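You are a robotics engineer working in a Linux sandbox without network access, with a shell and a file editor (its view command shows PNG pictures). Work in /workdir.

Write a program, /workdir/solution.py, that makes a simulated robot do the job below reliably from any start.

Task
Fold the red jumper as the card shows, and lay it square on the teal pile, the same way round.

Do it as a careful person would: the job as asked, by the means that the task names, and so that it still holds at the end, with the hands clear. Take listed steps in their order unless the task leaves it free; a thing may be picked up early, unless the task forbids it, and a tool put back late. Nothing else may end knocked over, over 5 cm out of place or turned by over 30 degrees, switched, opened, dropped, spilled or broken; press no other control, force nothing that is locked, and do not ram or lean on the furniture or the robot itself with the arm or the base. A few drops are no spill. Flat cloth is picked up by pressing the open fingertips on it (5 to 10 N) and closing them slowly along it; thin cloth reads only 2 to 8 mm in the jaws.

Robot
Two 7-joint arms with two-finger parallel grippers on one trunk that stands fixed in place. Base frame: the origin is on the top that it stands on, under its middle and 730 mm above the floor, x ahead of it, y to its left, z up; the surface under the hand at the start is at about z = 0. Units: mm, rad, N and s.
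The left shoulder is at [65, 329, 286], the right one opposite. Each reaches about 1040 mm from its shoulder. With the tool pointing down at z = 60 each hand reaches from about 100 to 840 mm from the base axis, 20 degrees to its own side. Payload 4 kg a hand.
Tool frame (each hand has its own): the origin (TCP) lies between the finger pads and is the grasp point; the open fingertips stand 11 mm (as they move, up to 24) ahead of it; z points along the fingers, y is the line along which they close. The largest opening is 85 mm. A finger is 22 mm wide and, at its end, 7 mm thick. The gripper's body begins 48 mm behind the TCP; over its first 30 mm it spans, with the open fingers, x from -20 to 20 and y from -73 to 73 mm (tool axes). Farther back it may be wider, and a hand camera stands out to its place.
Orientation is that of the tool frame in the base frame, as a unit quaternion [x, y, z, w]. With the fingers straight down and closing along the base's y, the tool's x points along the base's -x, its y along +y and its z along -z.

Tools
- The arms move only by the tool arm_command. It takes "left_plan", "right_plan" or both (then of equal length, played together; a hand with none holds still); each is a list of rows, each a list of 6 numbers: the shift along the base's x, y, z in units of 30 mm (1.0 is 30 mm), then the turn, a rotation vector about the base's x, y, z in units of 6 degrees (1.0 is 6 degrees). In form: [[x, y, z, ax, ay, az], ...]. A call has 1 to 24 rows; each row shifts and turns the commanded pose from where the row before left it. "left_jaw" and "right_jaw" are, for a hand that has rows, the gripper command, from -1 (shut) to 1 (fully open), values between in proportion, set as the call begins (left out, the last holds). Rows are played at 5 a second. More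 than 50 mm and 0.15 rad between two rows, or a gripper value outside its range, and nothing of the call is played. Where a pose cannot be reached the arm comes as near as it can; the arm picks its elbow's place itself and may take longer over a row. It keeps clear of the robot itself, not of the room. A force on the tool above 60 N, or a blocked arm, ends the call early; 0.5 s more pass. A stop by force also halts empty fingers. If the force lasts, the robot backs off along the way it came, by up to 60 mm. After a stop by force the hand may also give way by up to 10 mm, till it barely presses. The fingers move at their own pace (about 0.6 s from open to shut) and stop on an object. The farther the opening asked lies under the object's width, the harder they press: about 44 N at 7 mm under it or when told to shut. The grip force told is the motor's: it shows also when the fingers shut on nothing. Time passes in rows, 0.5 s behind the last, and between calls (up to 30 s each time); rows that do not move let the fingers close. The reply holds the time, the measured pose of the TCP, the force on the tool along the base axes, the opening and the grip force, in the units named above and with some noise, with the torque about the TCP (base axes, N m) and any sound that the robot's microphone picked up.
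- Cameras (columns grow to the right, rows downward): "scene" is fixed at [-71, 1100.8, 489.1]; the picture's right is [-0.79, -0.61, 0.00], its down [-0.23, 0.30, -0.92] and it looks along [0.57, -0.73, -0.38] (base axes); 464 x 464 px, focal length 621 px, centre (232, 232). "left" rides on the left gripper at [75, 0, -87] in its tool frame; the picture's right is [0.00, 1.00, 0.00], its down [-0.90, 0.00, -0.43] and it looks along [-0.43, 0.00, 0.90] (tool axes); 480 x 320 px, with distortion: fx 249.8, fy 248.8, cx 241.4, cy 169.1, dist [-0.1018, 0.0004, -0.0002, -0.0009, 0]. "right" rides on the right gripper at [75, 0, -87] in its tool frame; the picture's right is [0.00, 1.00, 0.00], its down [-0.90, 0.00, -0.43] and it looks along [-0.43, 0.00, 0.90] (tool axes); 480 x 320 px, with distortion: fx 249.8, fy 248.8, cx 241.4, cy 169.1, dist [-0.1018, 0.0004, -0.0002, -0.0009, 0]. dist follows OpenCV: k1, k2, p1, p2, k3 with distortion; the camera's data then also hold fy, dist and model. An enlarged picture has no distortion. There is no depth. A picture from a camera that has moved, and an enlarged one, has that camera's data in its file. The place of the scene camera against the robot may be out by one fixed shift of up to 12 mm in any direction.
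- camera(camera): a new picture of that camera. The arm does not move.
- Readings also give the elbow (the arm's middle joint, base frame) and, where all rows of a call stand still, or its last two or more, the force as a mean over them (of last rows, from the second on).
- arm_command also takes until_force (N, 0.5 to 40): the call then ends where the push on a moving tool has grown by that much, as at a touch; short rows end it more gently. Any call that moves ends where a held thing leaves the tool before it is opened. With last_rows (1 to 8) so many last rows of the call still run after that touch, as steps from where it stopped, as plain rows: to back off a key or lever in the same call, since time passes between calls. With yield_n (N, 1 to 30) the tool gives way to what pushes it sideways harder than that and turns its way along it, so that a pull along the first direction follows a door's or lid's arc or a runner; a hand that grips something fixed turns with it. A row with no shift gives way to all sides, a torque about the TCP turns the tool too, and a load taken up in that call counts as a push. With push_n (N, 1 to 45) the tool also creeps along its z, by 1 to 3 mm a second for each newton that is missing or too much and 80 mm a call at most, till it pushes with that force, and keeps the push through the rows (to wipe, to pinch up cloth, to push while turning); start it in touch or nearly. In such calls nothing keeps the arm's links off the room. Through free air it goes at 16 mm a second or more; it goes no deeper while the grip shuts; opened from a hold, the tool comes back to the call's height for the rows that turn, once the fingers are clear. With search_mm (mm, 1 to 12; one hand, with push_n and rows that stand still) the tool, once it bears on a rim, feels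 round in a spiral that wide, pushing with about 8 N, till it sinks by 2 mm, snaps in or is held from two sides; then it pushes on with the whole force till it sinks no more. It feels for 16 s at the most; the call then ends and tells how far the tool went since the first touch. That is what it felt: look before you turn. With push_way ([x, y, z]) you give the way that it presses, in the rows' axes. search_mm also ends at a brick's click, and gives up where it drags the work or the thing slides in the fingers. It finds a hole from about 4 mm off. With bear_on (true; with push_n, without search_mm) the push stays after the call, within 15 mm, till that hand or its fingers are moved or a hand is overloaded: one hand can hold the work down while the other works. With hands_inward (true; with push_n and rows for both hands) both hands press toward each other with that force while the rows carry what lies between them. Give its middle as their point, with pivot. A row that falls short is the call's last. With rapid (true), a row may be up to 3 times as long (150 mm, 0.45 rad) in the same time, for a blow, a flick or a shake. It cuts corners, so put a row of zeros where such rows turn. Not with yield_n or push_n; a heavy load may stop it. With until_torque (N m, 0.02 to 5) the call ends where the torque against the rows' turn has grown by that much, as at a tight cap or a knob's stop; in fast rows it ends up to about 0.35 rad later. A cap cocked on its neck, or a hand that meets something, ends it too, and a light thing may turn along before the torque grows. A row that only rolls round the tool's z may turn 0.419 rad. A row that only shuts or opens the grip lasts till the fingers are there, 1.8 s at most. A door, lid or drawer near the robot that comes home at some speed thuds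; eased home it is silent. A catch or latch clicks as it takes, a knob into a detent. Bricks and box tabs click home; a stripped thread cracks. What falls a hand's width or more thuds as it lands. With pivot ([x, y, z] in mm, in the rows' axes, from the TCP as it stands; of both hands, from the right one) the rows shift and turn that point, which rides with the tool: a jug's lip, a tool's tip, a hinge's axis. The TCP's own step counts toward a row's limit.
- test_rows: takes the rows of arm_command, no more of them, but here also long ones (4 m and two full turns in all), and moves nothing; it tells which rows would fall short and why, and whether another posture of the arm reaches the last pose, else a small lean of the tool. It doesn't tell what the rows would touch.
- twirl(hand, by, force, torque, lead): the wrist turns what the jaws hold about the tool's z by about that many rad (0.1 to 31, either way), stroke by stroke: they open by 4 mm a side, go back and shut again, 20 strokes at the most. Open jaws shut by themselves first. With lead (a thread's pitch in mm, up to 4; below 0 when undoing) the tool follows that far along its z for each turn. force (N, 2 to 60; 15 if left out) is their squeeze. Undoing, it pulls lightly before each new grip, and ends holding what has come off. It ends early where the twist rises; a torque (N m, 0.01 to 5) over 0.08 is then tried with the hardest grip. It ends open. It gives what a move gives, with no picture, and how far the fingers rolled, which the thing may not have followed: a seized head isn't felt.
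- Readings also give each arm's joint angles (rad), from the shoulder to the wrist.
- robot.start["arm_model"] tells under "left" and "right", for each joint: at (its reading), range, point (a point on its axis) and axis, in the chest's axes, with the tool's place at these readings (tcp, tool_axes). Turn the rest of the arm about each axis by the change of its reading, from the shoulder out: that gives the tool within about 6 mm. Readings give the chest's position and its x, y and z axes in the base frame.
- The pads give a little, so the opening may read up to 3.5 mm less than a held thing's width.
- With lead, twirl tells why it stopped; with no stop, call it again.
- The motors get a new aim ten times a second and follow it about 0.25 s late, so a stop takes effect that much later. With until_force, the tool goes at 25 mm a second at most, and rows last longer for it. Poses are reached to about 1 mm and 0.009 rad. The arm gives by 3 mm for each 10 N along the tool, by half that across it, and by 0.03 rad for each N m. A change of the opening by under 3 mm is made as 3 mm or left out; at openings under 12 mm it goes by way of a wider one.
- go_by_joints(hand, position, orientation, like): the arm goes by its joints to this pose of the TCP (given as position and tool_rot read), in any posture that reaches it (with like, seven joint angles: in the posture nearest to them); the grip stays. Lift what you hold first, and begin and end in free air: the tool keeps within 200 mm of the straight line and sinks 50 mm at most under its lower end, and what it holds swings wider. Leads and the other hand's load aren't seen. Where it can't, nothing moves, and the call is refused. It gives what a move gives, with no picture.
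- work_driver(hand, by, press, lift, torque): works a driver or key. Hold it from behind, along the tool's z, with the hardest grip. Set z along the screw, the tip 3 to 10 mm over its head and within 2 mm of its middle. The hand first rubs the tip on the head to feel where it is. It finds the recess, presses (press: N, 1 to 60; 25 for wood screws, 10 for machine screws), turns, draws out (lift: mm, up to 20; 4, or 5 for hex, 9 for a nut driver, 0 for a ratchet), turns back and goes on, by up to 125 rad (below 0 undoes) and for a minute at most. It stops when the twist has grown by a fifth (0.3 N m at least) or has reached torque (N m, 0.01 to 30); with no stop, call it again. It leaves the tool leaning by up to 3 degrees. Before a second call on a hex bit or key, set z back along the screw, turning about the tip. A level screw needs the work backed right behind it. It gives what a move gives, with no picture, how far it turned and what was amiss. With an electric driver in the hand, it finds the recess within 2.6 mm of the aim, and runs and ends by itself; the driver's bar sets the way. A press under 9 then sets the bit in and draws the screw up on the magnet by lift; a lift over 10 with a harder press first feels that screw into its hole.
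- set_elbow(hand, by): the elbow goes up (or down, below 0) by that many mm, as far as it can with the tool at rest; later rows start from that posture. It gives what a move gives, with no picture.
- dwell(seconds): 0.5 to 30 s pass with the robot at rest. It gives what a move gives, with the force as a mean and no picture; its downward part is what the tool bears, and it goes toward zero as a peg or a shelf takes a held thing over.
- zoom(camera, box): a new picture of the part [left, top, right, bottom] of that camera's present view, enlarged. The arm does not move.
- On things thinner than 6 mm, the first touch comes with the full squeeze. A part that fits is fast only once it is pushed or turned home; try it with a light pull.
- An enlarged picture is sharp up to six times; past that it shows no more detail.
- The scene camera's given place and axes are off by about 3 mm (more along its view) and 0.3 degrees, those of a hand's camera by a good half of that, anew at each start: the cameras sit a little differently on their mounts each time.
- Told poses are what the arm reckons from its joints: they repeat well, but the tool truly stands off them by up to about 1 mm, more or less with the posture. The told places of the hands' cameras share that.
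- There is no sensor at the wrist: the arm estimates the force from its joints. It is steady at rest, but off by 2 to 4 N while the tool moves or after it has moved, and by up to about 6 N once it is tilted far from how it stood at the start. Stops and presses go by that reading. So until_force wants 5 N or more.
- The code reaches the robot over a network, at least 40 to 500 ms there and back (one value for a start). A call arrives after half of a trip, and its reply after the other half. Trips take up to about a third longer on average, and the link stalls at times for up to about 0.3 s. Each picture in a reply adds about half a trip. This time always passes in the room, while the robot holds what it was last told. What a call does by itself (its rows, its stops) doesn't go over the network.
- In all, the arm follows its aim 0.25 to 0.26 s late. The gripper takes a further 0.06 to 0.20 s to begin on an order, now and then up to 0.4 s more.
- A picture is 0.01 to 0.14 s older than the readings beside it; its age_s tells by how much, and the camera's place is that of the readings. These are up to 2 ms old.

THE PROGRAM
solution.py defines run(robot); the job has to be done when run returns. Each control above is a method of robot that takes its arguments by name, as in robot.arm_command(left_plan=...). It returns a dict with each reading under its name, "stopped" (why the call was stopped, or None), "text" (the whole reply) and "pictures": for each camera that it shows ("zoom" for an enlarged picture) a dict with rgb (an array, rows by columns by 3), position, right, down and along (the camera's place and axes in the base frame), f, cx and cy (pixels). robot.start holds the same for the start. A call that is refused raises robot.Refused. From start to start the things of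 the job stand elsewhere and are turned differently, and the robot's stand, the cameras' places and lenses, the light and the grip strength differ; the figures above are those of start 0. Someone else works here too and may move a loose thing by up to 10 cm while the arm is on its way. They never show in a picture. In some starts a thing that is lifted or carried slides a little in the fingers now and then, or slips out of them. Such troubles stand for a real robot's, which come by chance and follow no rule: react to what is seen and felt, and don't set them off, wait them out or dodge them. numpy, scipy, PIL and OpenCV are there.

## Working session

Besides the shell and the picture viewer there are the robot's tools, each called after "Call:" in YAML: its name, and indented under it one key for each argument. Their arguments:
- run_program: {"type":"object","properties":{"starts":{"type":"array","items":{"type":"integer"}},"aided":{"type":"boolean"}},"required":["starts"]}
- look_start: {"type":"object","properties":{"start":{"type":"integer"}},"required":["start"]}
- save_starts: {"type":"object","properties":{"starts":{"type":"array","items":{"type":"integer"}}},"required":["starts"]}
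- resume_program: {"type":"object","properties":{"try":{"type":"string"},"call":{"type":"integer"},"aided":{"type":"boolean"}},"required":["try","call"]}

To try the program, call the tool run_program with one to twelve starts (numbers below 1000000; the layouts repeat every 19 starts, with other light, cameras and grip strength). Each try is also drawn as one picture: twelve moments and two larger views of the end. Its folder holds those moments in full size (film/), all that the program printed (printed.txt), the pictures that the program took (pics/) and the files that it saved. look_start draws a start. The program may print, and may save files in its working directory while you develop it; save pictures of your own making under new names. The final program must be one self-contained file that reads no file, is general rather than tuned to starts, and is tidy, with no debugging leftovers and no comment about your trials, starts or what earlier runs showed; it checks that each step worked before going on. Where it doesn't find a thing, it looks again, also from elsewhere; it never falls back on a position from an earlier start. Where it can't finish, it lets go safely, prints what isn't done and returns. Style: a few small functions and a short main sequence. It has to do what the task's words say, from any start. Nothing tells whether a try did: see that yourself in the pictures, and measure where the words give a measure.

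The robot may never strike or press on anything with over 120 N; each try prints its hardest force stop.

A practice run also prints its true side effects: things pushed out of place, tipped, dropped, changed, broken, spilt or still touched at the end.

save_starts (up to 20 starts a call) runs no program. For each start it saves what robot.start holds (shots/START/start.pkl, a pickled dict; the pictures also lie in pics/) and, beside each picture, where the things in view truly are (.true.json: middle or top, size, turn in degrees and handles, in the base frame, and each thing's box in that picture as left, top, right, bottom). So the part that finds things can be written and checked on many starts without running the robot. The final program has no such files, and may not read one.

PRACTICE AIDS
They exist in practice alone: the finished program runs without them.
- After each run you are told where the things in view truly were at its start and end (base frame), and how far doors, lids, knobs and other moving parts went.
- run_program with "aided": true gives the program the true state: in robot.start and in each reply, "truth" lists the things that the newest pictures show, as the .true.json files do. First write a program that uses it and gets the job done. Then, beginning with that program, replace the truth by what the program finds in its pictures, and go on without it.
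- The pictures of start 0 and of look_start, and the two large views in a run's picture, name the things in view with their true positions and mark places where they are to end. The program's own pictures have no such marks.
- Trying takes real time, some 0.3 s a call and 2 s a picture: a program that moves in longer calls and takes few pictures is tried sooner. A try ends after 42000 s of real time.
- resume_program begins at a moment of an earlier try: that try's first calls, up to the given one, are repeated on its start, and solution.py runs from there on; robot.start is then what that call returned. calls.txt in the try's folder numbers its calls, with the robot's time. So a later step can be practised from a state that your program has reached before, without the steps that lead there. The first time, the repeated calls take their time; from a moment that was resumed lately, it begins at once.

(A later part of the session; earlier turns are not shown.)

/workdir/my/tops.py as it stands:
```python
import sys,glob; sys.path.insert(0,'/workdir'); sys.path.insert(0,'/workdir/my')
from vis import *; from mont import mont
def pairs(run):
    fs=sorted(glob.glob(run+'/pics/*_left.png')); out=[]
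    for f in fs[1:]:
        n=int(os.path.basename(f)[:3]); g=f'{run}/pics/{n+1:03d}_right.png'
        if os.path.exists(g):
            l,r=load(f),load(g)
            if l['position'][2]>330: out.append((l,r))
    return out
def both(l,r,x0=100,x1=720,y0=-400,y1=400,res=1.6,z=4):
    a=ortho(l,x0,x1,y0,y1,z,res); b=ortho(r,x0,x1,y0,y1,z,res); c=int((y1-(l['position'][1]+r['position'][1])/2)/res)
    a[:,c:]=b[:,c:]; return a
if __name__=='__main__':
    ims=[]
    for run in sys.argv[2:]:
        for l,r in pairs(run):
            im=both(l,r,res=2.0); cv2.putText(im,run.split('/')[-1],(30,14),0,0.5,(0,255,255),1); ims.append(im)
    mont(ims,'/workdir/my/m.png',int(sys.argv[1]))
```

Call:
run_program:
  starts: [399,400,401,402,404,405,407,408,411,412,414,416]
  aided: true

```text
start 399: the program ran to its end; ended at 261 s after 126 calls; force stops 0; side effects: none; picture: runs/022_start399/film.png
truly, at the start (base frame, mm): red jumper middle [374.0, 121.0, 24.0], its own corners (two of the hem, then the upper outer ends) [[390.0, 217.0, 5.0], [460.0, 32.0, 3.0], [397.0, 77.0, 9.0], [319.0, 117.0, 3.0]], the middle of its top edge [440.0, 143.0, 1.0], 20% lying open
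truly, at the end (base frame, mm): red jumper middle [283.0, 615.0, 65.0], its own corners (two of the hem, then the upper outer ends) [[283.0, 572.0, 66.0], [268.0, 612.0, 70.0], [351.0, 613.0, 59.0], [310.0, 674.0, 60.0]], the middle of its top edge [375.0, 645.0, 53.0], 23% lying open; folded teal jumper middle [288.0, 611.0, 38.0], turned -74.0 degrees; folded teal jumper middle [289.0, 633.0, 13.0], turned -77.0 degrees; folding card middle [558.0, 605.0, 133.0], turned -88.0 degrees

start 400: the program ran to its end; ended at 320 s after 150 calls; force stops 0; side effects: none; picture: runs/022_start400/film.png
truly, at the start (base frame, mm): red jumper middle [493.0, 283.0, 24.0], its own corners (two of the hem, then the upper outer ends) [[519.0, 377.0, 5.0], [569.0, 186.0, 3.0], [512.0, 238.0, 9.0], [438.0, 285.0, 3.0]], the middle of its top edge [561.0, 298.0, 1.0], 20% lying open; folded teal jumper middle [335.0, 649.0, 38.0], turned -54.0 degrees; folded teal jumper middle [338.0, 664.0, 13.0], turned -56.0 degrees; folding card middle [609.0, 670.0, 133.0], turned -90.0 degrees
truly, at the end (base frame, mm): red jumper middle [323.0, 651.0, 65.0], its own corners (two of the hem, then the upper outer ends) [[307.0, 604.0, 63.0], [290.0, 663.0, 75.0], [397.0, 676.0, 60.0], [321.0, 688.0, 56.0]], the middle of its top edge [397.0, 720.0, 56.0], 26% lying open; folded teal jumper middle [335.0, 649.0, 38.0], turned -54.0 degrees; folded teal jumper middle [338.0, 664.0, 13.0], turned -56.0 degrees; folding card middle [609.0, 670.0, 133.0], turned -90.0 degrees

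start 401: the program ran to its end; ended at 374 s after 173 calls; force stops 1, the hardest at 67 N; side effects: none; picture: runs/022_start401/film.png
truly, at the start (base frame, mm): red jumper middle [384.0, -31.0, 24.0], its own corners (two of the hem, then the upper outer ends) [[404.0, 64.0, 5.0], [466.0, -124.0, 3.0], [405.0, -76.0, 9.0], [329.0, -33.0, 3.0]], the middle of its top edge [451.0, -12.0, 1.0], 20% lying open; crank wheel middle [530.0, 135.0, 654.0], turned -90.0 degrees; folding card middle [554.0, 309.0, 133.0], turned -90.0 degrees; ball winder base middle [525.0, 365.0, 679.0], turned -90.0 degrees
truly, at the end (base frame, mm): red jumper middle [399.0, -111.0, 16.0], its own corners (two of the hem, then the upper outer ends) [[326.0, -158.0, 28.0], [432.0, -59.0, 24.0], [336.0, -149.0, 15.0], [391.0, -4.0, 1.0]], the middle of its top edge [284.0, -98.0, 2.0], 25% lying open; folding card middle [554.0, 309.0, 133.0], turned -90.0 degrees
The jumper is not folded onto the pile: the fingers did not catch the cloth

start 402: the program ran to its end; ended at 270 s after 117 calls; force stops 0; side effects: none; picture: runs/022_start402/film.png
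truly, at the start (base frame, mm): red jumper middle [531.0, 22.0, 24.0], its own corners (two of the hem, then the upper outer ends) [[514.0, 119.0, 5.0], [641.0, -33.0, 3.0], [567.0, -11.0, 9.0], [480.0, 1.0, 3.0]], the middle of its top edge [586.0, 65.0, 1.0], 20% lying open; folding card middle [605.0, 410.0, 133.0], turned -89.0 degrees; folded teal jumper middle [326.0, 434.0, 38.0], turned -102.0 degrees; folded teal jumper middle [333.0, 440.0, 13.0], turned -105.0 degrees
truly, at the end (base frame, mm): red jumper middle [405.0, -64.0, 16.0], its own corners (two of the hem, then the upper outer ends) [[361.0, -117.0, 21.0], [424.0, -55.0, 28.0], [340.0, -90.0, 10.0], [360.0, 16.0, 27.0]], the middle of its top edge [292.0, -66.0, 2.0], 23% lying open
The jumper is not folded onto the pile: the fingers did not catch the cloth

start 404: the program ran to its end; ended at 269 s after 134 calls; force stops 0; side effects: none; picture: runs/022_start404/film.png
truly, at the start (base frame, mm): red jumper middle [423.0, -104.0, 24.0], its own corners (two of the hem, then the upper outer ends) [[455.0, -12.0, 5.0], [494.0, -206.0, 3.0], [439.0, -151.0, 9.0], [369.0, -99.0, 3.0]], the middle of its top edge [492.0, -93.0, 1.0], 20% lying open; folding card middle [557.0, 318.0, 133.0], turned -89.0 degrees; folded teal jumper middle [288.0, 343.0, 38.0], turned -71.0 degrees; folded teal jumper middle [289.0, 363.0, 13.0], turned -74.0 degrees
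truly, at the end (base frame, mm): red jumper middle [408.0, -120.0, 16.0], its own corners (two of the hem, then the upper outer ends) [[452.0, -178.0, 28.0], [423.0, -112.0, 15.0], [358.0, -142.0, 15.0], [344.0, -76.0, 13.0]], the middle of its top edge [292.0, -126.0, 2.0], 26% lying open; folded teal jumper middle [288.0, 343.0, 38.0], turned -71.0 degrees; folded teal jumper middle [289.0, 363.0, 13.0], turned -74.0 degrees
The jumper is not folded onto the pile: the fingers did not catch the cloth

start 405: the program ran to its end; ended at 316 s after 135 calls; force stops 0; side effects: none; picture: runs/022_start405/film.png
truly, at the start (base frame, mm): red jumper middle [479.0, -91.0, 24.0], its own corners (two of the hem, then the upper outer ends) [[520.0, -2.0, 5.0], [540.0, -199.0, 3.0], [491.0, -139.0, 9.0], [426.0, -80.0, 3.0]], the middle of its top edge [549.0, -86.0, 1.0], 20% lying open; folded teal jumper middle [331.0, 268.0, 38.0], turned -66.0 degrees; folding card middle [614.0, 325.0, 133.0], turned -89.0 degrees; folded teal jumper middle [331.0, 287.0, 13.0], turned -69.0 degrees
truly, at the end (base frame, mm): red jumper middle [310.0, 267.0, 64.0], its own corners (two of the hem, then the upper outer ends) [[279.0, 220.0, 71.0], [301.0, 252.0, 71.0], [364.0, 246.0, 67.0], [360.0, 323.0, 60.0]], the middle of its top edge [426.0, 292.0, 50.0], 26% lying open; folded teal jumper middle [331.0, 268.0, 38.0], turned -66.0 degrees; folded teal jumper middle [331.0, 287.0, 13.0], turned -69.0 degrees; folding card middle [614.0, 325.0, 133.0], turned -89.0 degrees

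start 407: the program ran to its end; ended at 268 s after 120 calls; force stops 0; side effects: none; picture: runs/022_start407/film.png
truly, at the start (base frame, mm): red jumper middle [486.0, -28.0, 24.0], its own corners (two of the hem, then the upper outer ends) [[475.0, 69.0, 5.0], [593.0, -89.0, 3.0], [520.0, -63.0, 9.0], [434.0, -46.0, 3.0]], the middle of its top edge [544.0, 12.0, 1.0], 20% lying open; folding card middle [614.0, 417.0, 133.0], turned -91.0 degrees
truly, at the end (base frame, mm): red jumper middle [441.0, -46.0, 16.0], its own corners (two of the hem, then the upper outer ends) [[472.0, -91.0, 9.0], [461.0, -48.0, 19.0], [376.0, -82.0, 6.0], [402.0, 4.0, 31.0]], the middle of its top edge [329.0, -50.0, 2.0], 26% lying open
The jumper is not folded onto the pile: the fingers did not catch the cloth

start 408: the program ran to its end; ended at 305 s after 137 calls; force stops 0; side effects: none; picture: runs/022_start408/film.png
truly, at the start (base frame, mm): red jumper middle [459.0, 272.0, 24.0], its own corners (two of the hem, then the upper outer ends) [[469.0, 369.0, 5.0], [550.0, 189.0, 3.0], [485.0, 230.0, 9.0], [404.0, 265.0, 3.0]], the middle of its top edge [524.0, 298.0, 1.0], 20% lying open; folded teal jumper middle [330.0, 678.0, 38.0], turned -81.0 degrees; folded teal jumper middle [333.0, 694.0, 13.0], turned -84.0 degrees; folding card middle [610.0, 702.0, 133.0], turned -90.0 degrees
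truly, at the end (base frame, mm): red jumper middle [414.0, 55.0, 15.0], its own corners (two of the hem, then the upper outer ends) [[418.0, -4.0, 25.0], [438.0, 68.0, 13.0], [351.0, 34.0, 8.0], [360.0, 117.0, 6.0]], the middle of its top edge [300.0, 53.0, 2.0], 26% lying open
The jumper is not folded onto the pile: the fingers did not catch the cloth

start 411: the program ran to its end; ended at 272 s after 129 calls; force stops 1, the hardest at 68 N; side effects: none; picture: runs/022_start411/film.png
truly, at the start (base frame, mm): red jumper middle [394.0, -89.0, 24.0], its own corners (two of the hem, then the upper outer ends) [[406.0, 8.0, 5.0], [483.0, -174.0, 3.0], [419.0, -131.0, 9.0], [339.0, -95.0, 3.0]], the middle of its top edge [459.0, -64.0, 1.0], 20% lying open; folding card middle [555.0, 345.0, 133.0], turned -90.0 degrees
truly, at the end (base frame, mm): red jumper middle [243.0, 410.0, 66.0], its own corners (two of the hem, then the upper outer ends) [[207.0, 378.0, 76.0], [225.0, 413.0, 74.0], [248.0, 328.0, 66.0], [309.0, 438.0, 60.0]], the middle of its top edge [336.0, 370.0, 56.0], 23% lying open; folded teal jumper middle [272.0, 388.0, 38.0], turned -111.0 degrees; folded teal jumper middle [276.0, 392.0, 13.0], turned -114.0 degrees; folding card middle [555.0, 345.0, 133.0], turned -90.0 degrees

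start 412: the program ran to its end; ended at 286 s after 130 calls; force stops 0; side effects: none; picture: runs/022_start412/film.png
truly, at the start (base frame, mm): red jumper middle [481.0, 312.0, 24.0], its own corners (two of the hem, then the upper outer ends) [[479.0, 409.0, 5.0], [582.0, 241.0, 3.0], [512.0, 274.0, 9.0], [428.0, 298.0, 3.0]], the middle of its top edge [542.0, 346.0, 1.0], 20% lying open; folded teal jumper middle [328.0, 644.0, 38.0], turned -90.0 degrees; folding card middle [606.0, 684.0, 133.0], turned -88.0 degrees; folded teal jumper middle [335.0, 652.0, 13.0], turned -93.0 degrees
truly, at the end (base frame, mm): red jumper middle [310.0, 650.0, 66.0], its own corners (two of the hem, then the upper outer ends) [[283.0, 603.0, 58.0], [287.0, 657.0, 77.0], [361.0, 614.0, 57.0], [353.0, 691.0, 65.0]], the middle of its top edge [410.0, 647.0, 62.0], 24% lying open; folded teal jumper middle [328.0, 644.0, 38.0], turned -90.0 degrees; folded teal jumper middle [335.0, 652.0, 13.0], turned -93.0 degrees; folding card middle [606.0, 684.0, 133.0], turned -88.0 degrees

start 414: the program ran to its end; ended at 247 s after 121 calls; force stops 0; side effects: none; picture: runs/022_start414/film.png
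truly, at the start (base frame, mm): red jumper middle [530.0, -53.0, 24.0], its own corners (two of the hem, then the upper outer ends) [[553.0, 42.0, 5.0], [610.0, -147.0, 3.0], [550.0, -98.0, 9.0], [475.0, -53.0, 3.0]], the middle of its top edge [598.0, -35.0, 1.0], 20% lying open; folded teal jumper middle [320.0, 397.0, 38.0], turned -109.0 degrees; folded teal jumper middle [324.0, 402.0, 13.0], turned -112.0 degrees; folding card middle [606.0, 445.0, 133.0], turned -93.0 degrees
truly, at the end (base frame, mm): red jumper middle [354.0, -70.0, 16.0], its own corners (two of the hem, then the upper outer ends) [[410.0, -95.0, 20.0], [339.0, -21.0, 14.0], [302.0, -112.0, 13.0], [298.0, -1.0, 9.0]], the middle of its top edge [251.0, -78.0, 3.0], 23% lying open; folded teal jumper middle [318.0, 398.0, 38.0], turned -101.0 degrees; folded teal jumper middle [325.0, 403.0, 13.0], turned -110.0 degrees
The jumper is not folded onto the pile: the fingers did not catch the cloth

start 416: the program ran to its end; ended at 320 s after 148 calls; force stops 0; side effects: none; picture: runs/022_start416/film.png
truly, at the start (base frame, mm): red jumper middle [502.0, 233.0, 24.0], its own corners (two of the hem, then the upper outer ends) [[504.0, 331.0, 5.0], [601.0, 158.0, 3.0], [532.0, 194.0, 9.0], [449.0, 221.0, 3.0]], the middle of its top edge [564.0, 265.0, 1.0], 20% lying open; folding card middle [609.0, 620.0, 133.0], turned -90.0 degrees; folded teal jumper middle [328.0, 685.0, 38.0], turned -115.0 degrees; folded teal jumper middle [332.0, 688.0, 13.0], turned -118.0 degrees
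truly, at the end (base frame, mm): red jumper middle [318.0, 695.0, 65.0], its own corners (two of the hem, then the upper outer ends) [[274.0, 632.0, 67.0], [315.0, 716.0, 61.0], [334.0, 640.0, 61.0], [367.0, 735.0, 58.0]], the middle of its top edge [421.0, 645.0, 47.0], 26% lying open; folded teal jumper middle [330.0, 683.0, 38.0], turned -114.0 degrees; folded teal jumper middle [333.0, 687.0, 13.0], turned -116.0 degrees; folding card middle [609.0, 620.0, 133.0], turned -90.0 degrees
```

```bash
cd /workdir; for s in 399 400 401 402 404 405 407 408 411 412 414 416; do echo "=== $s"; grep -E "fault|frame|RESULT|TROUBLE|Trouble:|^    hem" runs/022_start$s/log.txt | cut -c1-230; done
```

```text
=== 399
    lay_out fault -45 220:113/-142 280:126/-154 340:232/-247 ends 182 452
    hem [211.3  82. ] [ 209.3 -128. ] 388.7
    turn_hem_out fault -47 280:63/-110 340:214/-238 ends 256 616
    frame [260.  -20.8] -1.0443398821359215 30:105/-117 55:182/-166 100:262/-253 160:349/-316 220:147/-148 280:135/-139 340:129/-130 ends -3 356
    fold_side left fault -14 30:73/-116 55:102/-166 100:310/-253 160:97/-315 220:96/-146 280:91/-139 340:84/-130 ends -3 358
    lay_sleeve left fault -30 30:72/-116 55:89/-166 100:93/-253 160:96/-315 220:96/-147 280:92/-139 340:82/-130 ends -3 359
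    fold_side right fault -9 30:72/-90 55:89/-96 100:93/-222 160:96/-281 220:96/-103 280:93/-99 340:84/-88 ends -3 360
    lay_sleeve right fault -24 30:72/-88 55:89/-92 100:93/-70 160:96/-99 220:98/-104 280:93/-98 340:87/-88 ends -3 360
    fold_hem fault -38 30:72/-87 55:89/-93 100:93/-98 160:96/-103 ends -3 184
RESULT u -78 79 v -89 95 box [-87.6 -94.1] [87.4 98.7] neck [78.4 10.3] z59.0 top 94.0 cz 67.0 pile 290.0 611.0 15
RESULT u -59 87 v -84 97 box [-72.7 -94.1] [107.1 102.7] neck [91.  11.1] z53.0 top 102.0 cz 67.0 pile 290.0 611.0 15
RESULT u -66 87 v -85 97 box [-76.3 -92.7] [108.  102.1] neck [91.  11.1] z53.0 top 92.0 cz 65.0 pile 290.0 611.0 15
=== 400
    lay_out fault -40 220:162/-101 280:170/-117 340:265/-229 ends 186 464
    hem [217.3 162. ] [211.3 -52. ] 392.7
    turn_hem_out fault -49 280:111/-66 340:248/-206 ends 256 618
    frame [261.7  48.9] -0.009174767826743884 30:107/-120 55:172/-183 100:244/-275 160:304/-345 220:148/-150 280:137/-140 340:130/-123 ends -6 356
    fold_side left fault -12 30:81/-119 55:102/-181 100:242/-273 160:101/-338 220:102/-150 280:90/-141 340:86/-124 ends -6 360
    lay_sleeve left fault -30 30:77/-120 55:83/-181 100:88/-274 160:96/-335 220:96/-150 280:90/-140 340:86/-123 ends -8 360
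    fold_side right fault 8 30:77/-86 55:83/-106 100:88/-233 160:96/-303 220:96/-102 280:91/-104 340:86/-106 ends -6 360
    fold_side right fault 6 30:78/-86 55:83/-104 100:90/-232 160:96/-301 220:96/-104 280:92/-106 340:86/-104 ends -4 360
    fold_side right fault 8 30:77/-86 55:82/-105 100:88/-232 160:96/-301 220:96/-104 280:91/-108 340:86/-106 ends -6 360
    lay_sleeve right fault -20 30:76/-85 55:83/-88 100:89/-94 160:96/-96 220:96/-102 280:92/-108 340:87/-106 ends -6 360
    fold_hem fault -37 30:88/-101 55:88/-107 100:92/-112 160:96/-101 ends -6 182
RESULT u -73 94 v -97 98 box [ -79.4 -101.2] [99.8 98.8] neck [83.4 16.6] z59.0 top 100.0 cz 67.0 pile 334.0 649.0 37
RESULT u -61 92 v -96 98 box [ -69.8 -103.6] [102.6 102. ] neck [93.  19.4] z56.0 top 101.0 cz 67.0 pile 334.0 649.0 37
RESULT u -67 92 v -95 96 box [ -74.2 -102.4] [105.   97.6] neck [93.  19.4] z56.0 top 95.0 cz 65.0 pile 334.0 649.0 37
=== 401
    lay_out fault -41 220:152/-102 280:171/-135 340:277/-250 ends 176 446
    hem [207.3  -4. ] [ 201.3 -210. ] 378.7
   TROUBLE arm_command stopped in row 22 (left hand): the force on the tool passed its limit at 67 N (the readings are from after the stop); the commanded pose is now the measured one [] [([548.7, 1.6, 49.7], [1.642, 1.447, 0.796,
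    step(arms, frame, points, *hand)
<run_path>.Trouble: a move ended 40 mm short (stopped in row 22 (left hand): the force on the tool passed its limit at 67 N (the readings are from after the stop); the commanded pose is now the measured one)
    turn_hem_out fault -21 280:111/-59 340:245/-191 ends 254 586
    frame [ 230.5 -110.5] 1.3783799361083822 30:45/-49 55:90/-106 100:181/-212 160:303/-339 220:144/-145 280:134/-136 340:122/-128 ends 23 356
    step(arms, frame, points, *hand)
<run_path>.Trouble: the fingers did not catch the cloth
    fold_side left fault 12 30:45/-49 55:86/-105 100:181/-211 160:331/-338 220:144/-145 280:133/-136 340:110/-128 ends 25 360
    fold_side left fault 2 30:29/-47 55:85/-106 100:165/-211 160:327/-339 220:140/-146 280:129/-137 340:99/-132 ends 25 363
    fold_side left fault 0 30:46/-47 55:81/-106 100:155/-212 160:334/-340 220:138/-147 280:125/-139 340:97/-136 ends 27 366
    lay_sleeve left fault -29 30:18/-45 55:68/-107 100:87/-213 160:98/-340 220:83/-147 280:84/-139 340:98/-137 ends 27 365
    fold_side right fault -23 30:18/-45 55:70/-83 100:89/-200 160:101/-307 220:89/-104 280:99/-91 340:119/-75 ends 27 361
    lay_sleeve right fault -27 30:18/-45 55:70/-83 100:88/-93 160:102/-82 220:89/-101 280:99/-89 340:120/-75 ends 27 363
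    step(arms, frame, points, *hand)
<run_path>.Trouble: the fingers did not catch the cloth
    fold_hem fault 104 30:18/-45 55:70/-83 100:89/-93 160:101/-82 220:90/-102 280:111/-97 340:98/-71 ends 29 357
    fold_hem fault -29 30:50/-61 55:76/-84 100:91/-96 160:95/-120 220:66/23 ends 17 213
<run_path>.Trouble: the fingers did not catch the cloth
=== 402
    lay_out fault -43 220:105/-147 280:118/-159 340:213/-217 ends 194 460
    hem [223.3  48. ] [ 219.3 -160. ] 400.7
    turn_hem_out fault -49 280:39/-102 340:191/-215 ends 262 628
    frame [269.6 -66.3] 0.7988037417419822 30:113/-117 55:181/-166 100:261/-236 160:365/-308 220:150/-143 280:137/-135 340:129/-124 ends -8 357
    fold_side left fault -11 30:80/-118 55:103/-167 100:314/-237 160:98/-308 220:102/-143 280:95/-135 340:86/-124 ends -8 357
    lay_sleeve left fault -27 30:80/-117 55:87/-166 100:91/-237 160:99/-308 220:100/-143 280:95/-135 340:86/-124 ends -8 358
    fold_side right fault -15 30:80/-87 55:86/-97 100:91/-237 160:99/-281 220:100/-95 280:95/-90 340:88/-83 ends -6 362
    lay_sleeve right fault -29 30:79/-83 55:86/-87 100:91/-67 160:99/-97 220:100/-98 280:95/-91 340:88/-77 ends -7 358
    fold_hem fault -32 30:79/-83 55:87/-85 100:92/-91 160:99/-97 ends -7 186
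<run_path>.Trouble: the fingers did not catch the cloth
=== 404
    lay_out fault -45 220:137/-114 280:144/-129 340:218/-209 ends 202 450
    hem [237.3 -10. ] [ 225.3 -220. ] 408.7
    turn_hem_out fault -51 280:45/-54 340:202/-171 ends 272 636
    frame [ 278.4 -125.2] 1.3543056426737388 30:100/-119 55:171/-172 100:253/-269 160:324/-298 220:149/-149 280:137/-139 340:130/-126 ends -8 357
    fold_side left fault -8 30:95/-117 55:101/-169 100:289/-267 160:101/-299 220:97/-147 280:91/-138 340:90/-123 ends -6 357
    lay_sleeve left fault -28 30:93/-118 55:97/-170 100:97/-268 160:98/-300 220:97/-147 280:91/-138 340:88/-123 ends -6 357
    fold_side right fault 3 30:93/-82 55:97/-93 100:97/-276 160:100/-301 220:99/-117 280:91/-111 340:88/-101 ends -4 356
   TROUBLE arm_command stopped in row 13 (right hand): the arm was blocked (forearm on something outside); the commanded pose is now the measured one [] [([330.8, 154.8, 283.6], [0.585, 0.08, -0.007, 1.855, 0.024, 1.22, -1.573], [
    step(arms, frame, points, *hand)
<run_path>.Trouble: a move ended 99 mm short (stopped in row 13 (right hand): the arm was blocked (forearm on something outside); the commanded pose is now the measured one)
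    fold_side right fault 3 30:94/-82 55:97/-92 100:97/-276 160:98/-301 220:99/-117 280:91/-110 340:88/-101 ends -4 354
   TROUBLE arm_command stopped in row 13 (right hand): the arm was blocked (forearm on something outside); the commanded pose is now the measured one [] [([331.6, 154.0, 283.7], [0.518, 0.082, -0.079, 1.852, 0.03, 1.22, -1.583], [
    step(arms, frame, points, *hand)
<run_path>.Trouble: a move ended 97 mm short (stopped in row 13 (right hand): the arm was blocked (forearm on something outside); the commanded pose is now the measured one)
    fold_side right fault 3 30:93/-82 55:97/-101 100:97/-278 160:98/-301 220:99/-117 280:92/-110 340:88/-101 ends -6 356
    lay_sleeve right fault -16 30:93/-80 55:97/-85 100:98/-72 160:99/-103 220:99/-111 280:93/-107 340:89/-101 ends -4 356
    fold_hem fault -36 30:93/-89 55:98/-102 100:98/-117 160:98/-112 ends -6 184
   TROUBLE arm_command None ["left hand out of reach, approached as far as the arm can: row 1 (row 1: the arm can't take that pose from this posture; short by 0.0 mm and 0.052 rad)"] [([327.4, -55.3, 31.8], [0.972, 0.66, 0.003, 2.
<run_path>.Trouble: the fingers did not catch the cloth
=== 405
    lay_out fault -42 220:136/-63 280:145/-120 340:169/-130 ends 224 466
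    hem [249.3 -88. ] [ 253.3 -296. ] 434.7
    turn_hem_out fault -43 340:117/-112 ends 306 664
    frame [ 305.5 -202.9] 2.010228813311871 30:94/-118 55:172/-163 100:257/-325 160:315/-147 220:148/-148 280:136/-134 340:122/-128 ends -1 356
    fold_side left fault -2 30:54/-118 55:84/-161 100:291/-325 160:105/-147 220:108/-147 280:107/-134 340:96/-128 ends -3 357
    lay_sleeve left fault -19 30:56/-118 55:72/-160 100:89/-325 160:103/-147 220:108/-147 280:106/-134 340:96/-128 ends -3 357
    fold_side right fault 1 30:56/-92 55:71/-129 100:89/-299 160:103/-112 220:108/-117 280:106/-112 340:96/-98 ends -1 358
    fold_side right fault -12 30:56/-92 55:72/-129 100:88/-299 160:103/-113 220:108/-115 280:106/-107 340:97/-85 ends 0 360
    lay_sleeve right fault -15 30:56/-87 55:72/-92 100:88/-99 160:103/-109 220:108/-114 280:106/-105 340:96/-83 ends -1 362
    fold_hem fault -25 30:67/-90 55:87/-98 100:94/-103 160:105/-112 ends -2 198
RESULT u -88 57 v -96 97 box [ -89.8 -103.7] [ 80.1 106.6] neck [29.4 -6.9] z74.0 top 98.0 cz 67.0 pile 329.0 269.0 24
RESULT u -79 95 v -97 97 box [ -85.3 -102.9] [107.6 110.6] neck [ 98.3 -19.3] z49.0 top 95.0 cz 66.0 pile 329.0 269.0 24
   TROUBLE arm_command stopped in row 2 (left hand): the held thing left the tool; the commanded pose is now the measured one [] [([261.1, 292.9, 142.9], [0.003, 0.161, -0.075, 2.349, -0.084, 0.792, -0.447], [127.0, 334.8, 700.9])
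   TROUBLE arm_command stopped in row 2 (left hand): the held thing left the tool; the commanded pose is now the measured one [] [([302.1, 204.4, 144.7], [0.199, 0.265, -0.159, 2.19, -0.12, 0.81, -0.689], [169.0, 314.3, 692.0]), (
RESULT u -82 91 v -96 96 box [ -88.8 -102.9] [103.9 108.8] neck [ 97.4 -18.9] z50.0 top 90.0 cz 64.0 pile 329.0 269.0 24
=== 407
    lay_out fault -38 220:9/-126 280:119/-144 340:127/-182 ends 208 462
    hem [257.3  68. ] [ 233.3 -138. ] 430.7
    turn_hem_out fault -41 340:84/-138 ends 304 660
    frame [301.8 -53.9] 1.9941878106166078 30:83/-110 55:142/-165 100:237/-287 160:321/-274 220:145/-145 280:134/-134 340:127/-123 ends 0 358
    fold_side left fault -13 30:63/-110 55:86/-165 100:306/-287 160:106/-213 220:98/-145 280:95/-134 340:85/-123 ends 0 367
    lay_sleeve left fault -31 30:61/-110 55:84/-165 100:76/-287 160:94/-214 220:95/-145 280:89/-134 340:85/-124 ends 0 367
    fold_side right fault -7 30:61/-89 55:84/-98 100:76/-274 160:95/-279 220:95/-115 280:89/-104 340:85/-91 ends 2 365
    lay_sleeve right fault -11 30:61/-88 55:84/-92 100:76/-78 160:94/-104 220:95/-107 280:89/-113 340:85/-117 ends 2 367
    fold_hem fault -41 30:82/-94 55:96/-109 100:101/-116 160:98/-111 ends 2 187
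<run_path>.Trouble: the fingers did not catch the cloth
=== 408
    lay_out fault -41 220:143/-116 280:148/-127 340:236/-188 ends 206 458
    hem [235.3 178. ] [231.3 -38. ] 410.7
    turn_hem_out fault -49 280:48/-56 340:205/-168 ends 272 632
    frame [276.2  61.7] 0.4102273711145723 30:102/-115 55:173/-164 100:263/-249 160:330/-321 220:149/-149 280:138/-137 340:131/-124 ends -5 356
    fold_side left fault -14 30:83/-115 55:109/-164 100:297/-249 160:101/-321 220:101/-149 280:93/-137 340:84/-124 ends -3 358
    lay_sleeve left fault -28 30:82/-116 55:94/-165 100:93/-249 160:98/-321 220:97/-149 280:93/-137 340:83/-124 ends -3 358
    fold_side right fault 15 30:81/-93 55:93/-97 100:93/-259 160:98/-296 220:97/-110 280:93/-108 340:85/-113 ends -3 362
    fold_side right fault 15 30:82/-93 55:93/-98 100:93/-263 160:97/-296 220:97/-112 280:93/-112 340:86/-113 ends -3 362
    fold_side right fault 15 30:82/-94 55:93/-98 100:93/-262 160:98/-296 220:97/-112 280:93/-114 340:86/-113 ends -3 362
    lay_sleeve right fault -15 30:82/-91 55:93/-93 100:94/-73 160:98/-100 220:97/-105 280:93/-110 340:87/-114 ends -3 364
    fold_hem fault -36 30:88/-100 55:95/-106 100:94/-116 160:100/-113 ends -3 186
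<run_path>.Trouble: the fingers did not catch the cloth
=== 411
    lay_out fault -41 160:156/-78 220:165/-108 280:225/-178 340:296/-269 ends 156 434
    hem [185.3  34. ] [ 179.3 -162. ] 356.7
   TROUBLE arm_command stopped in row 7 (left hand): the force on the tool passed its limit at 68 N (the readings are from after the stop); the commanded pose is now the measured one [] [([541.8, 35.5, 42.6], [1.557, 1.354, 0.737,
    turn_hem_out fault -47 220:6/-6 280:164/-134 340:280/-252 ends 226 592
    frame [231.6 -59.6] -2.8172505075089287 30:101/-117 55:162/-174 100:244/-257 160:295/-343 220:146/-331 280:136/-139 340:124/-123 ends -4 356
    fold_side left fault -14 30:94/-116 55:95/-172 100:279/-255 160:107/-328 220:105/-327 280:96/-137 340:83/-122 ends -3 361
    lay_sleeve left fault -26 30:89/-116 55:90/-172 100:93/-255 160:97/-330 220:99/-327 280:96/-137 340:82/-122 ends -3 361
    fold_side right fault -14 30:89/-91 55:90/-96 100:93/-235 160:96/-289 220:99/-100 280:96/-95 340:84/-81 ends -3 361
    lay_sleeve right fault -28 30:89/-91 55:90/-95 100:93/-78 160:96/-99 220:99/-96 280:96/-95 340:84/-81 ends -3 361
    fold_hem fault -33 30:92/-91 55:91/-94 100:102/-92 160:99/-97 ends -5 187
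RESULT u -88 65 v -86 97 box [-90.5 -89.6] [ 70.4 103.8] neck [67.8  0.8] z63.0 top 97.0 cz 68.0 pile 272.0 393.0 -22
RESULT u -89 66 v -86 97 box [-91.3 -89.2] [ 71.  103.8] neck [68.3  2.1] z57.0 top 96.0 cz 68.0 pile 272.0 393.0 -22
   TROUBLE arm_command stopped in row 2 (left hand): the held thing left the tool; the commanded pose is now the measured one [] [([206.6, 365.9, 153.5], [0.45, -0.007, 0.571, 2.485, 0.098, 0.817, 0.428], [62.8, 336.0, 707.1]), ([
RESULT u -91 66 v -86 99 box [-91.6 -88.6] [ 71.5 105. ] neck [68.3  2.1] z56.0 top 93.0 cz 66.0 pile 272.0 393.0 -22
=== 412
    lay_out fault -43 220:112/-146 280:128/-156 340:227/-213 ends 182 458
    hem [207.3 126. ] [209.3 -88. ] 390.7
    turn_hem_out fault -47 280:30/-85 340:192/-208 ends 268 624
    frame [269.7  13.1] 0.18076548675497892 30:106/-114 55:178/-161 100:258/-238 160:358/-306 220:147/-147 280:136/-139 340:128/-117 ends -2 355
    fold_side left fault -11 30:70/-113 55:107/-161 100:263/-238 160:105/-307 220:99/-147 280:95/-138 340:87/-116 ends -2 357
    lay_sleeve left fault -29 30:61/-95 55:75/-147 100:86/-231 160:97/-307 220:95/-149 280:91/-144 340:83/-128 ends 6 369
    fold_side right fault -10 30:61/-84 55:75/-95 100:86/-251 160:97/-284 220:95/-111 280:91/-101 340:83/-88 ends 8 369
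    lay_sleeve right fault -19 30:61/-83 55:75/-91 100:87/-79 160:99/-106 220:97/-109 280:91/-101 340:84/-88 ends 8 369
    fold_hem fault -39 30:61/-83 55:75/-91 100:88/-99 160:99/-108 ends 8 194
RESULT u -79 86 v -93 91 box [ -78.6 -101.9] [87.4 96.2] neck [69.4 -2.5] z72.0 top 98.0 cz 68.0 pile 331.0 646.0 0
RESULT u -73 86 v -95 91 box [ -76.1 -101.9] [ 87.5 100.2] neck [80.4 -0.6] z62.0 top 95.0 cz 68.0 pile 331.0 646.0 0
   TROUBLE arm_command stopped in row 2 (left hand): the held thing left the tool; the commanded pose is now the measured one [] [([279.0, 693.3, 140.2], [-0.829, 0.531, 0.141, 1.747, 0.093, 0.967, 0.894], [200.9, 491.1, 648.1]), 
RESULT u -77 86 v -93 89 box [ -78.3 -101.9] [87.5 98.2] neck [79.4  0.4] z62.0 top 90.0 cz 66.0 pile 331.0 646.0 0
=== 414
    lay_out fault -37 160:133/-78 220:141/-129 280:212/-193 340:283/-268 ends 156 454
    hem [183.3  44. ] [ 189.3 -170. ] 354.7
    turn_hem_out fault -43 220:41/-50 280:189/-166 340:277/-266 ends 220 582
    frame [222.5 -78.5] 2.185498762155814 30:111/-116 55:177/-170 100:246/-257 160:325/-316 220:151/-304 280:139/-137 340:128/-121 ends -4 357
    fold_side left fault -18 30:75/-117 55:106/-171 100:214/-258 160:310/-316 220:99/-303 280:89/-138 340:80/-121 ends -4 357
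    lay_sleeve left fault -32 30:86/-116 55:93/-171 100:92/-258 160:93/-316 220:95/-304 280:89/-138 340:76/-121 ends -4 357
    fold_side right fault -13 30:87/-95 55:93/-98 100:92/-213 160:93/-289 220:95/-97 280:89/-95 340:78/-82 ends -2 359
    lay_sleeve right fault -29 30:87/-93 55:93/-96 100:92/-76 160:93/-96 220:97/-97 280:91/-94 340:80/-81 ends -2 359
    fold_hem fault -39 30:92/-95 55:99/-94 100:94/-96 160:94/-100 ends -2 184
<run_path>.Trouble: the fingers did not catch the cloth
=== 416
    lay_out fault -44 220:133/-111 280:139/-125 340:186/-153 ends 216 464
    hem [245.3 106. ] [ 243.3 -102. ] 424.7
    turn_hem_out fault -43 340:153/-135 ends 294 650
    frame [291.7  -5.7] -0.10642763673469839 30:81/-105 55:173/-154 100:255/-240 160:225/-307 220:149/-145 280:136/-135 340:126/-118 ends 2 358
    fold_side left fault -17 30:61/-105 55:95/-153 100:284/-240 160:103/-307 220:97/-145 280:89/-134 340:81/-119 ends 2 358
    lay_sleeve left fault -29 30:62/-105 55:86/-155 100:95/-241 160:99/-307 220:95/-145 280:89/-134 340:79/-119 ends 2 358
    fold_side right fault 14 30:62/-87 55:86/-99 100:95/-259 160:99/-288 220:96/-117 280:89/-116 340:81/-112 ends 2 360
    fold_side right fault 3 30:62/-86 55:86/-99 100:95/-258 160:99/-289 220:97/-115 280:91/-112 340:81/-101 ends 2 364
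    fold_side right fault 1 30:62/-87 55:87/-101 100:95/-259 160:99/-289 220:97/-114 280:91/-110 340:82/-99 ends 4 368
    lay_sleeve right fault -17 30:58/-82 55:86/-91 100:88/-83 160:99/-105 220:103/-108 280:96/-110 340:87/-100 ends 6 366
    fold_hem fault -43 30:58/-91 55:86/-108 100:97/-119 160:101/-118 ends 6 188
RESULT u -87 64 v -107 99 box [ -87.3 -117.7] [ 79.3 105.3] neck [26.6  4.4] z82.0 top 99.0 cz 66.0 pile 327.0 685.0 -25
RESULT u -66 94 v -104 101 box [ -66.7 -115.1] [107.3 107.5] neck [104.4   2.6] z46.0 top 97.0 cz 67.0 pile 327.0 685.0 -25
RESULT u -71 94 v -103 101 box [ -71.2 -113.3] [105.5 105.7] neck [102.1   2.7] z47.0 top 92.0 cz 65.0 pile 327.0 685.0 -25
```

```bash
cd /workdir && cat my/looks.py my/final.py | head -70; python3 my/looks.py 6 022 "399 400 401 402 404 405 407 408 411 412 414 416" 1
```

```text
"""looks.py cols prefix "starts" idx... : top views of look pairs, centred on the look line. env BOX=(x0,x1,dy0,dy1) RES"""
import sys,glob,re; sys.path.insert(0,'/workdir'); sys.path.insert(0,'/workdir/my')
from tops import *
from stage import runs,pairs
if __name__=='__main__':
    ims=[]; box=eval(os.environ.get('BOX','(150,720,-400,400)')); res=float(os.environ.get('RES',1.7)); only=sys.argv[3].split()
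    for run in runs(sys.argv[2]):
        s=run.split('start')[-1]
        if only and s not in only: continue
        ps=pairs(run)
        for i in sys.argv[4:]:
            i=int(i)
            if i>=len(ps) or -i>len(ps): continue
            l,r=ps[i]; y=(l['position'][1]+r['position'][1])/2
            im=both(l,r,box[0],box[1],round(y)+box[2],round(y)+box[3],res=res,z=float(os.environ.get('Z',6))); im=(255*(im/255.)**0.7).astype(np.uint8)
            cv2.putText(im,f'{s} #{i}',(30,14),0,0.5,(255,0,0),1); ims.append(im)
    mont(ims,'/workdir/my/m.png',int(sys.argv[1]))
"""final.py cols prefix "starts" : end views in the pile's frame (top view + oblique)"""
import sys,glob,re; sys.path.insert(0,'/workdir'); sys.path.insert(0,'/workdir/my')
from tops import *
from stage import runs
def rect(p,o,a,half=135,res=0.8,z=76):
    u=np.array([np.cos(np.radians(a)),np.sin(np.radians(a))]); v=np.array([-u[1],u[0]])
    s=np.arange(half,-half,-res); xy=np.array(o)+s[:,None,None]*u+s[None,:,None]*v
    uv=project(p,np.dstack([xy,np.full(xy.shape[:2],float(z))])).astype(np.float32)
    im=cv2.remap(p['rgb'],uv[...,0],uv[...,1],cv2.INTER_CUBIC)[...,::-1].copy()
    im=(255*(im/255.)**0.65).astype(np.uint8)
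    c=half/res; r=92/res; cv2.rectangle(im,(int(c-r),int(c-r)),(int(c+r),int(c+r)),(0,255,255),1); return im
if __name__=='__main__':
    ims=[]; only=sys.argv[3].split()
    for run in runs(sys.argv[2]):
        s=run.split('start')[-1]
        if only and s not in only: continue
        m=re.findall(r'RESULT.* pile (\S+) (\S+) (\S+)',open(run+'/log.txt').read())
        if not m: continue
        x,y,a=map(float,m[-1]); fs=sorted(glob.glob(run+'/pics/*_left.png'))
        im=rect(load(fs[-2]),(x,y),a); cv2.putText(im,s,(4,14),0,0.5,(255,0,0),1); H=im.shape[0]
        ob=cv2.imread(fs[-1])[:300,70:410]; ob=(255*(ob/255.)**0.65).astype(np.uint8); ob=cv2.resize(ob,(H,H))
        ims.append(np.hstack([im,ob]))
    mont(ims,'/workdir/my/m.png',int(sys.argv[1]))
```

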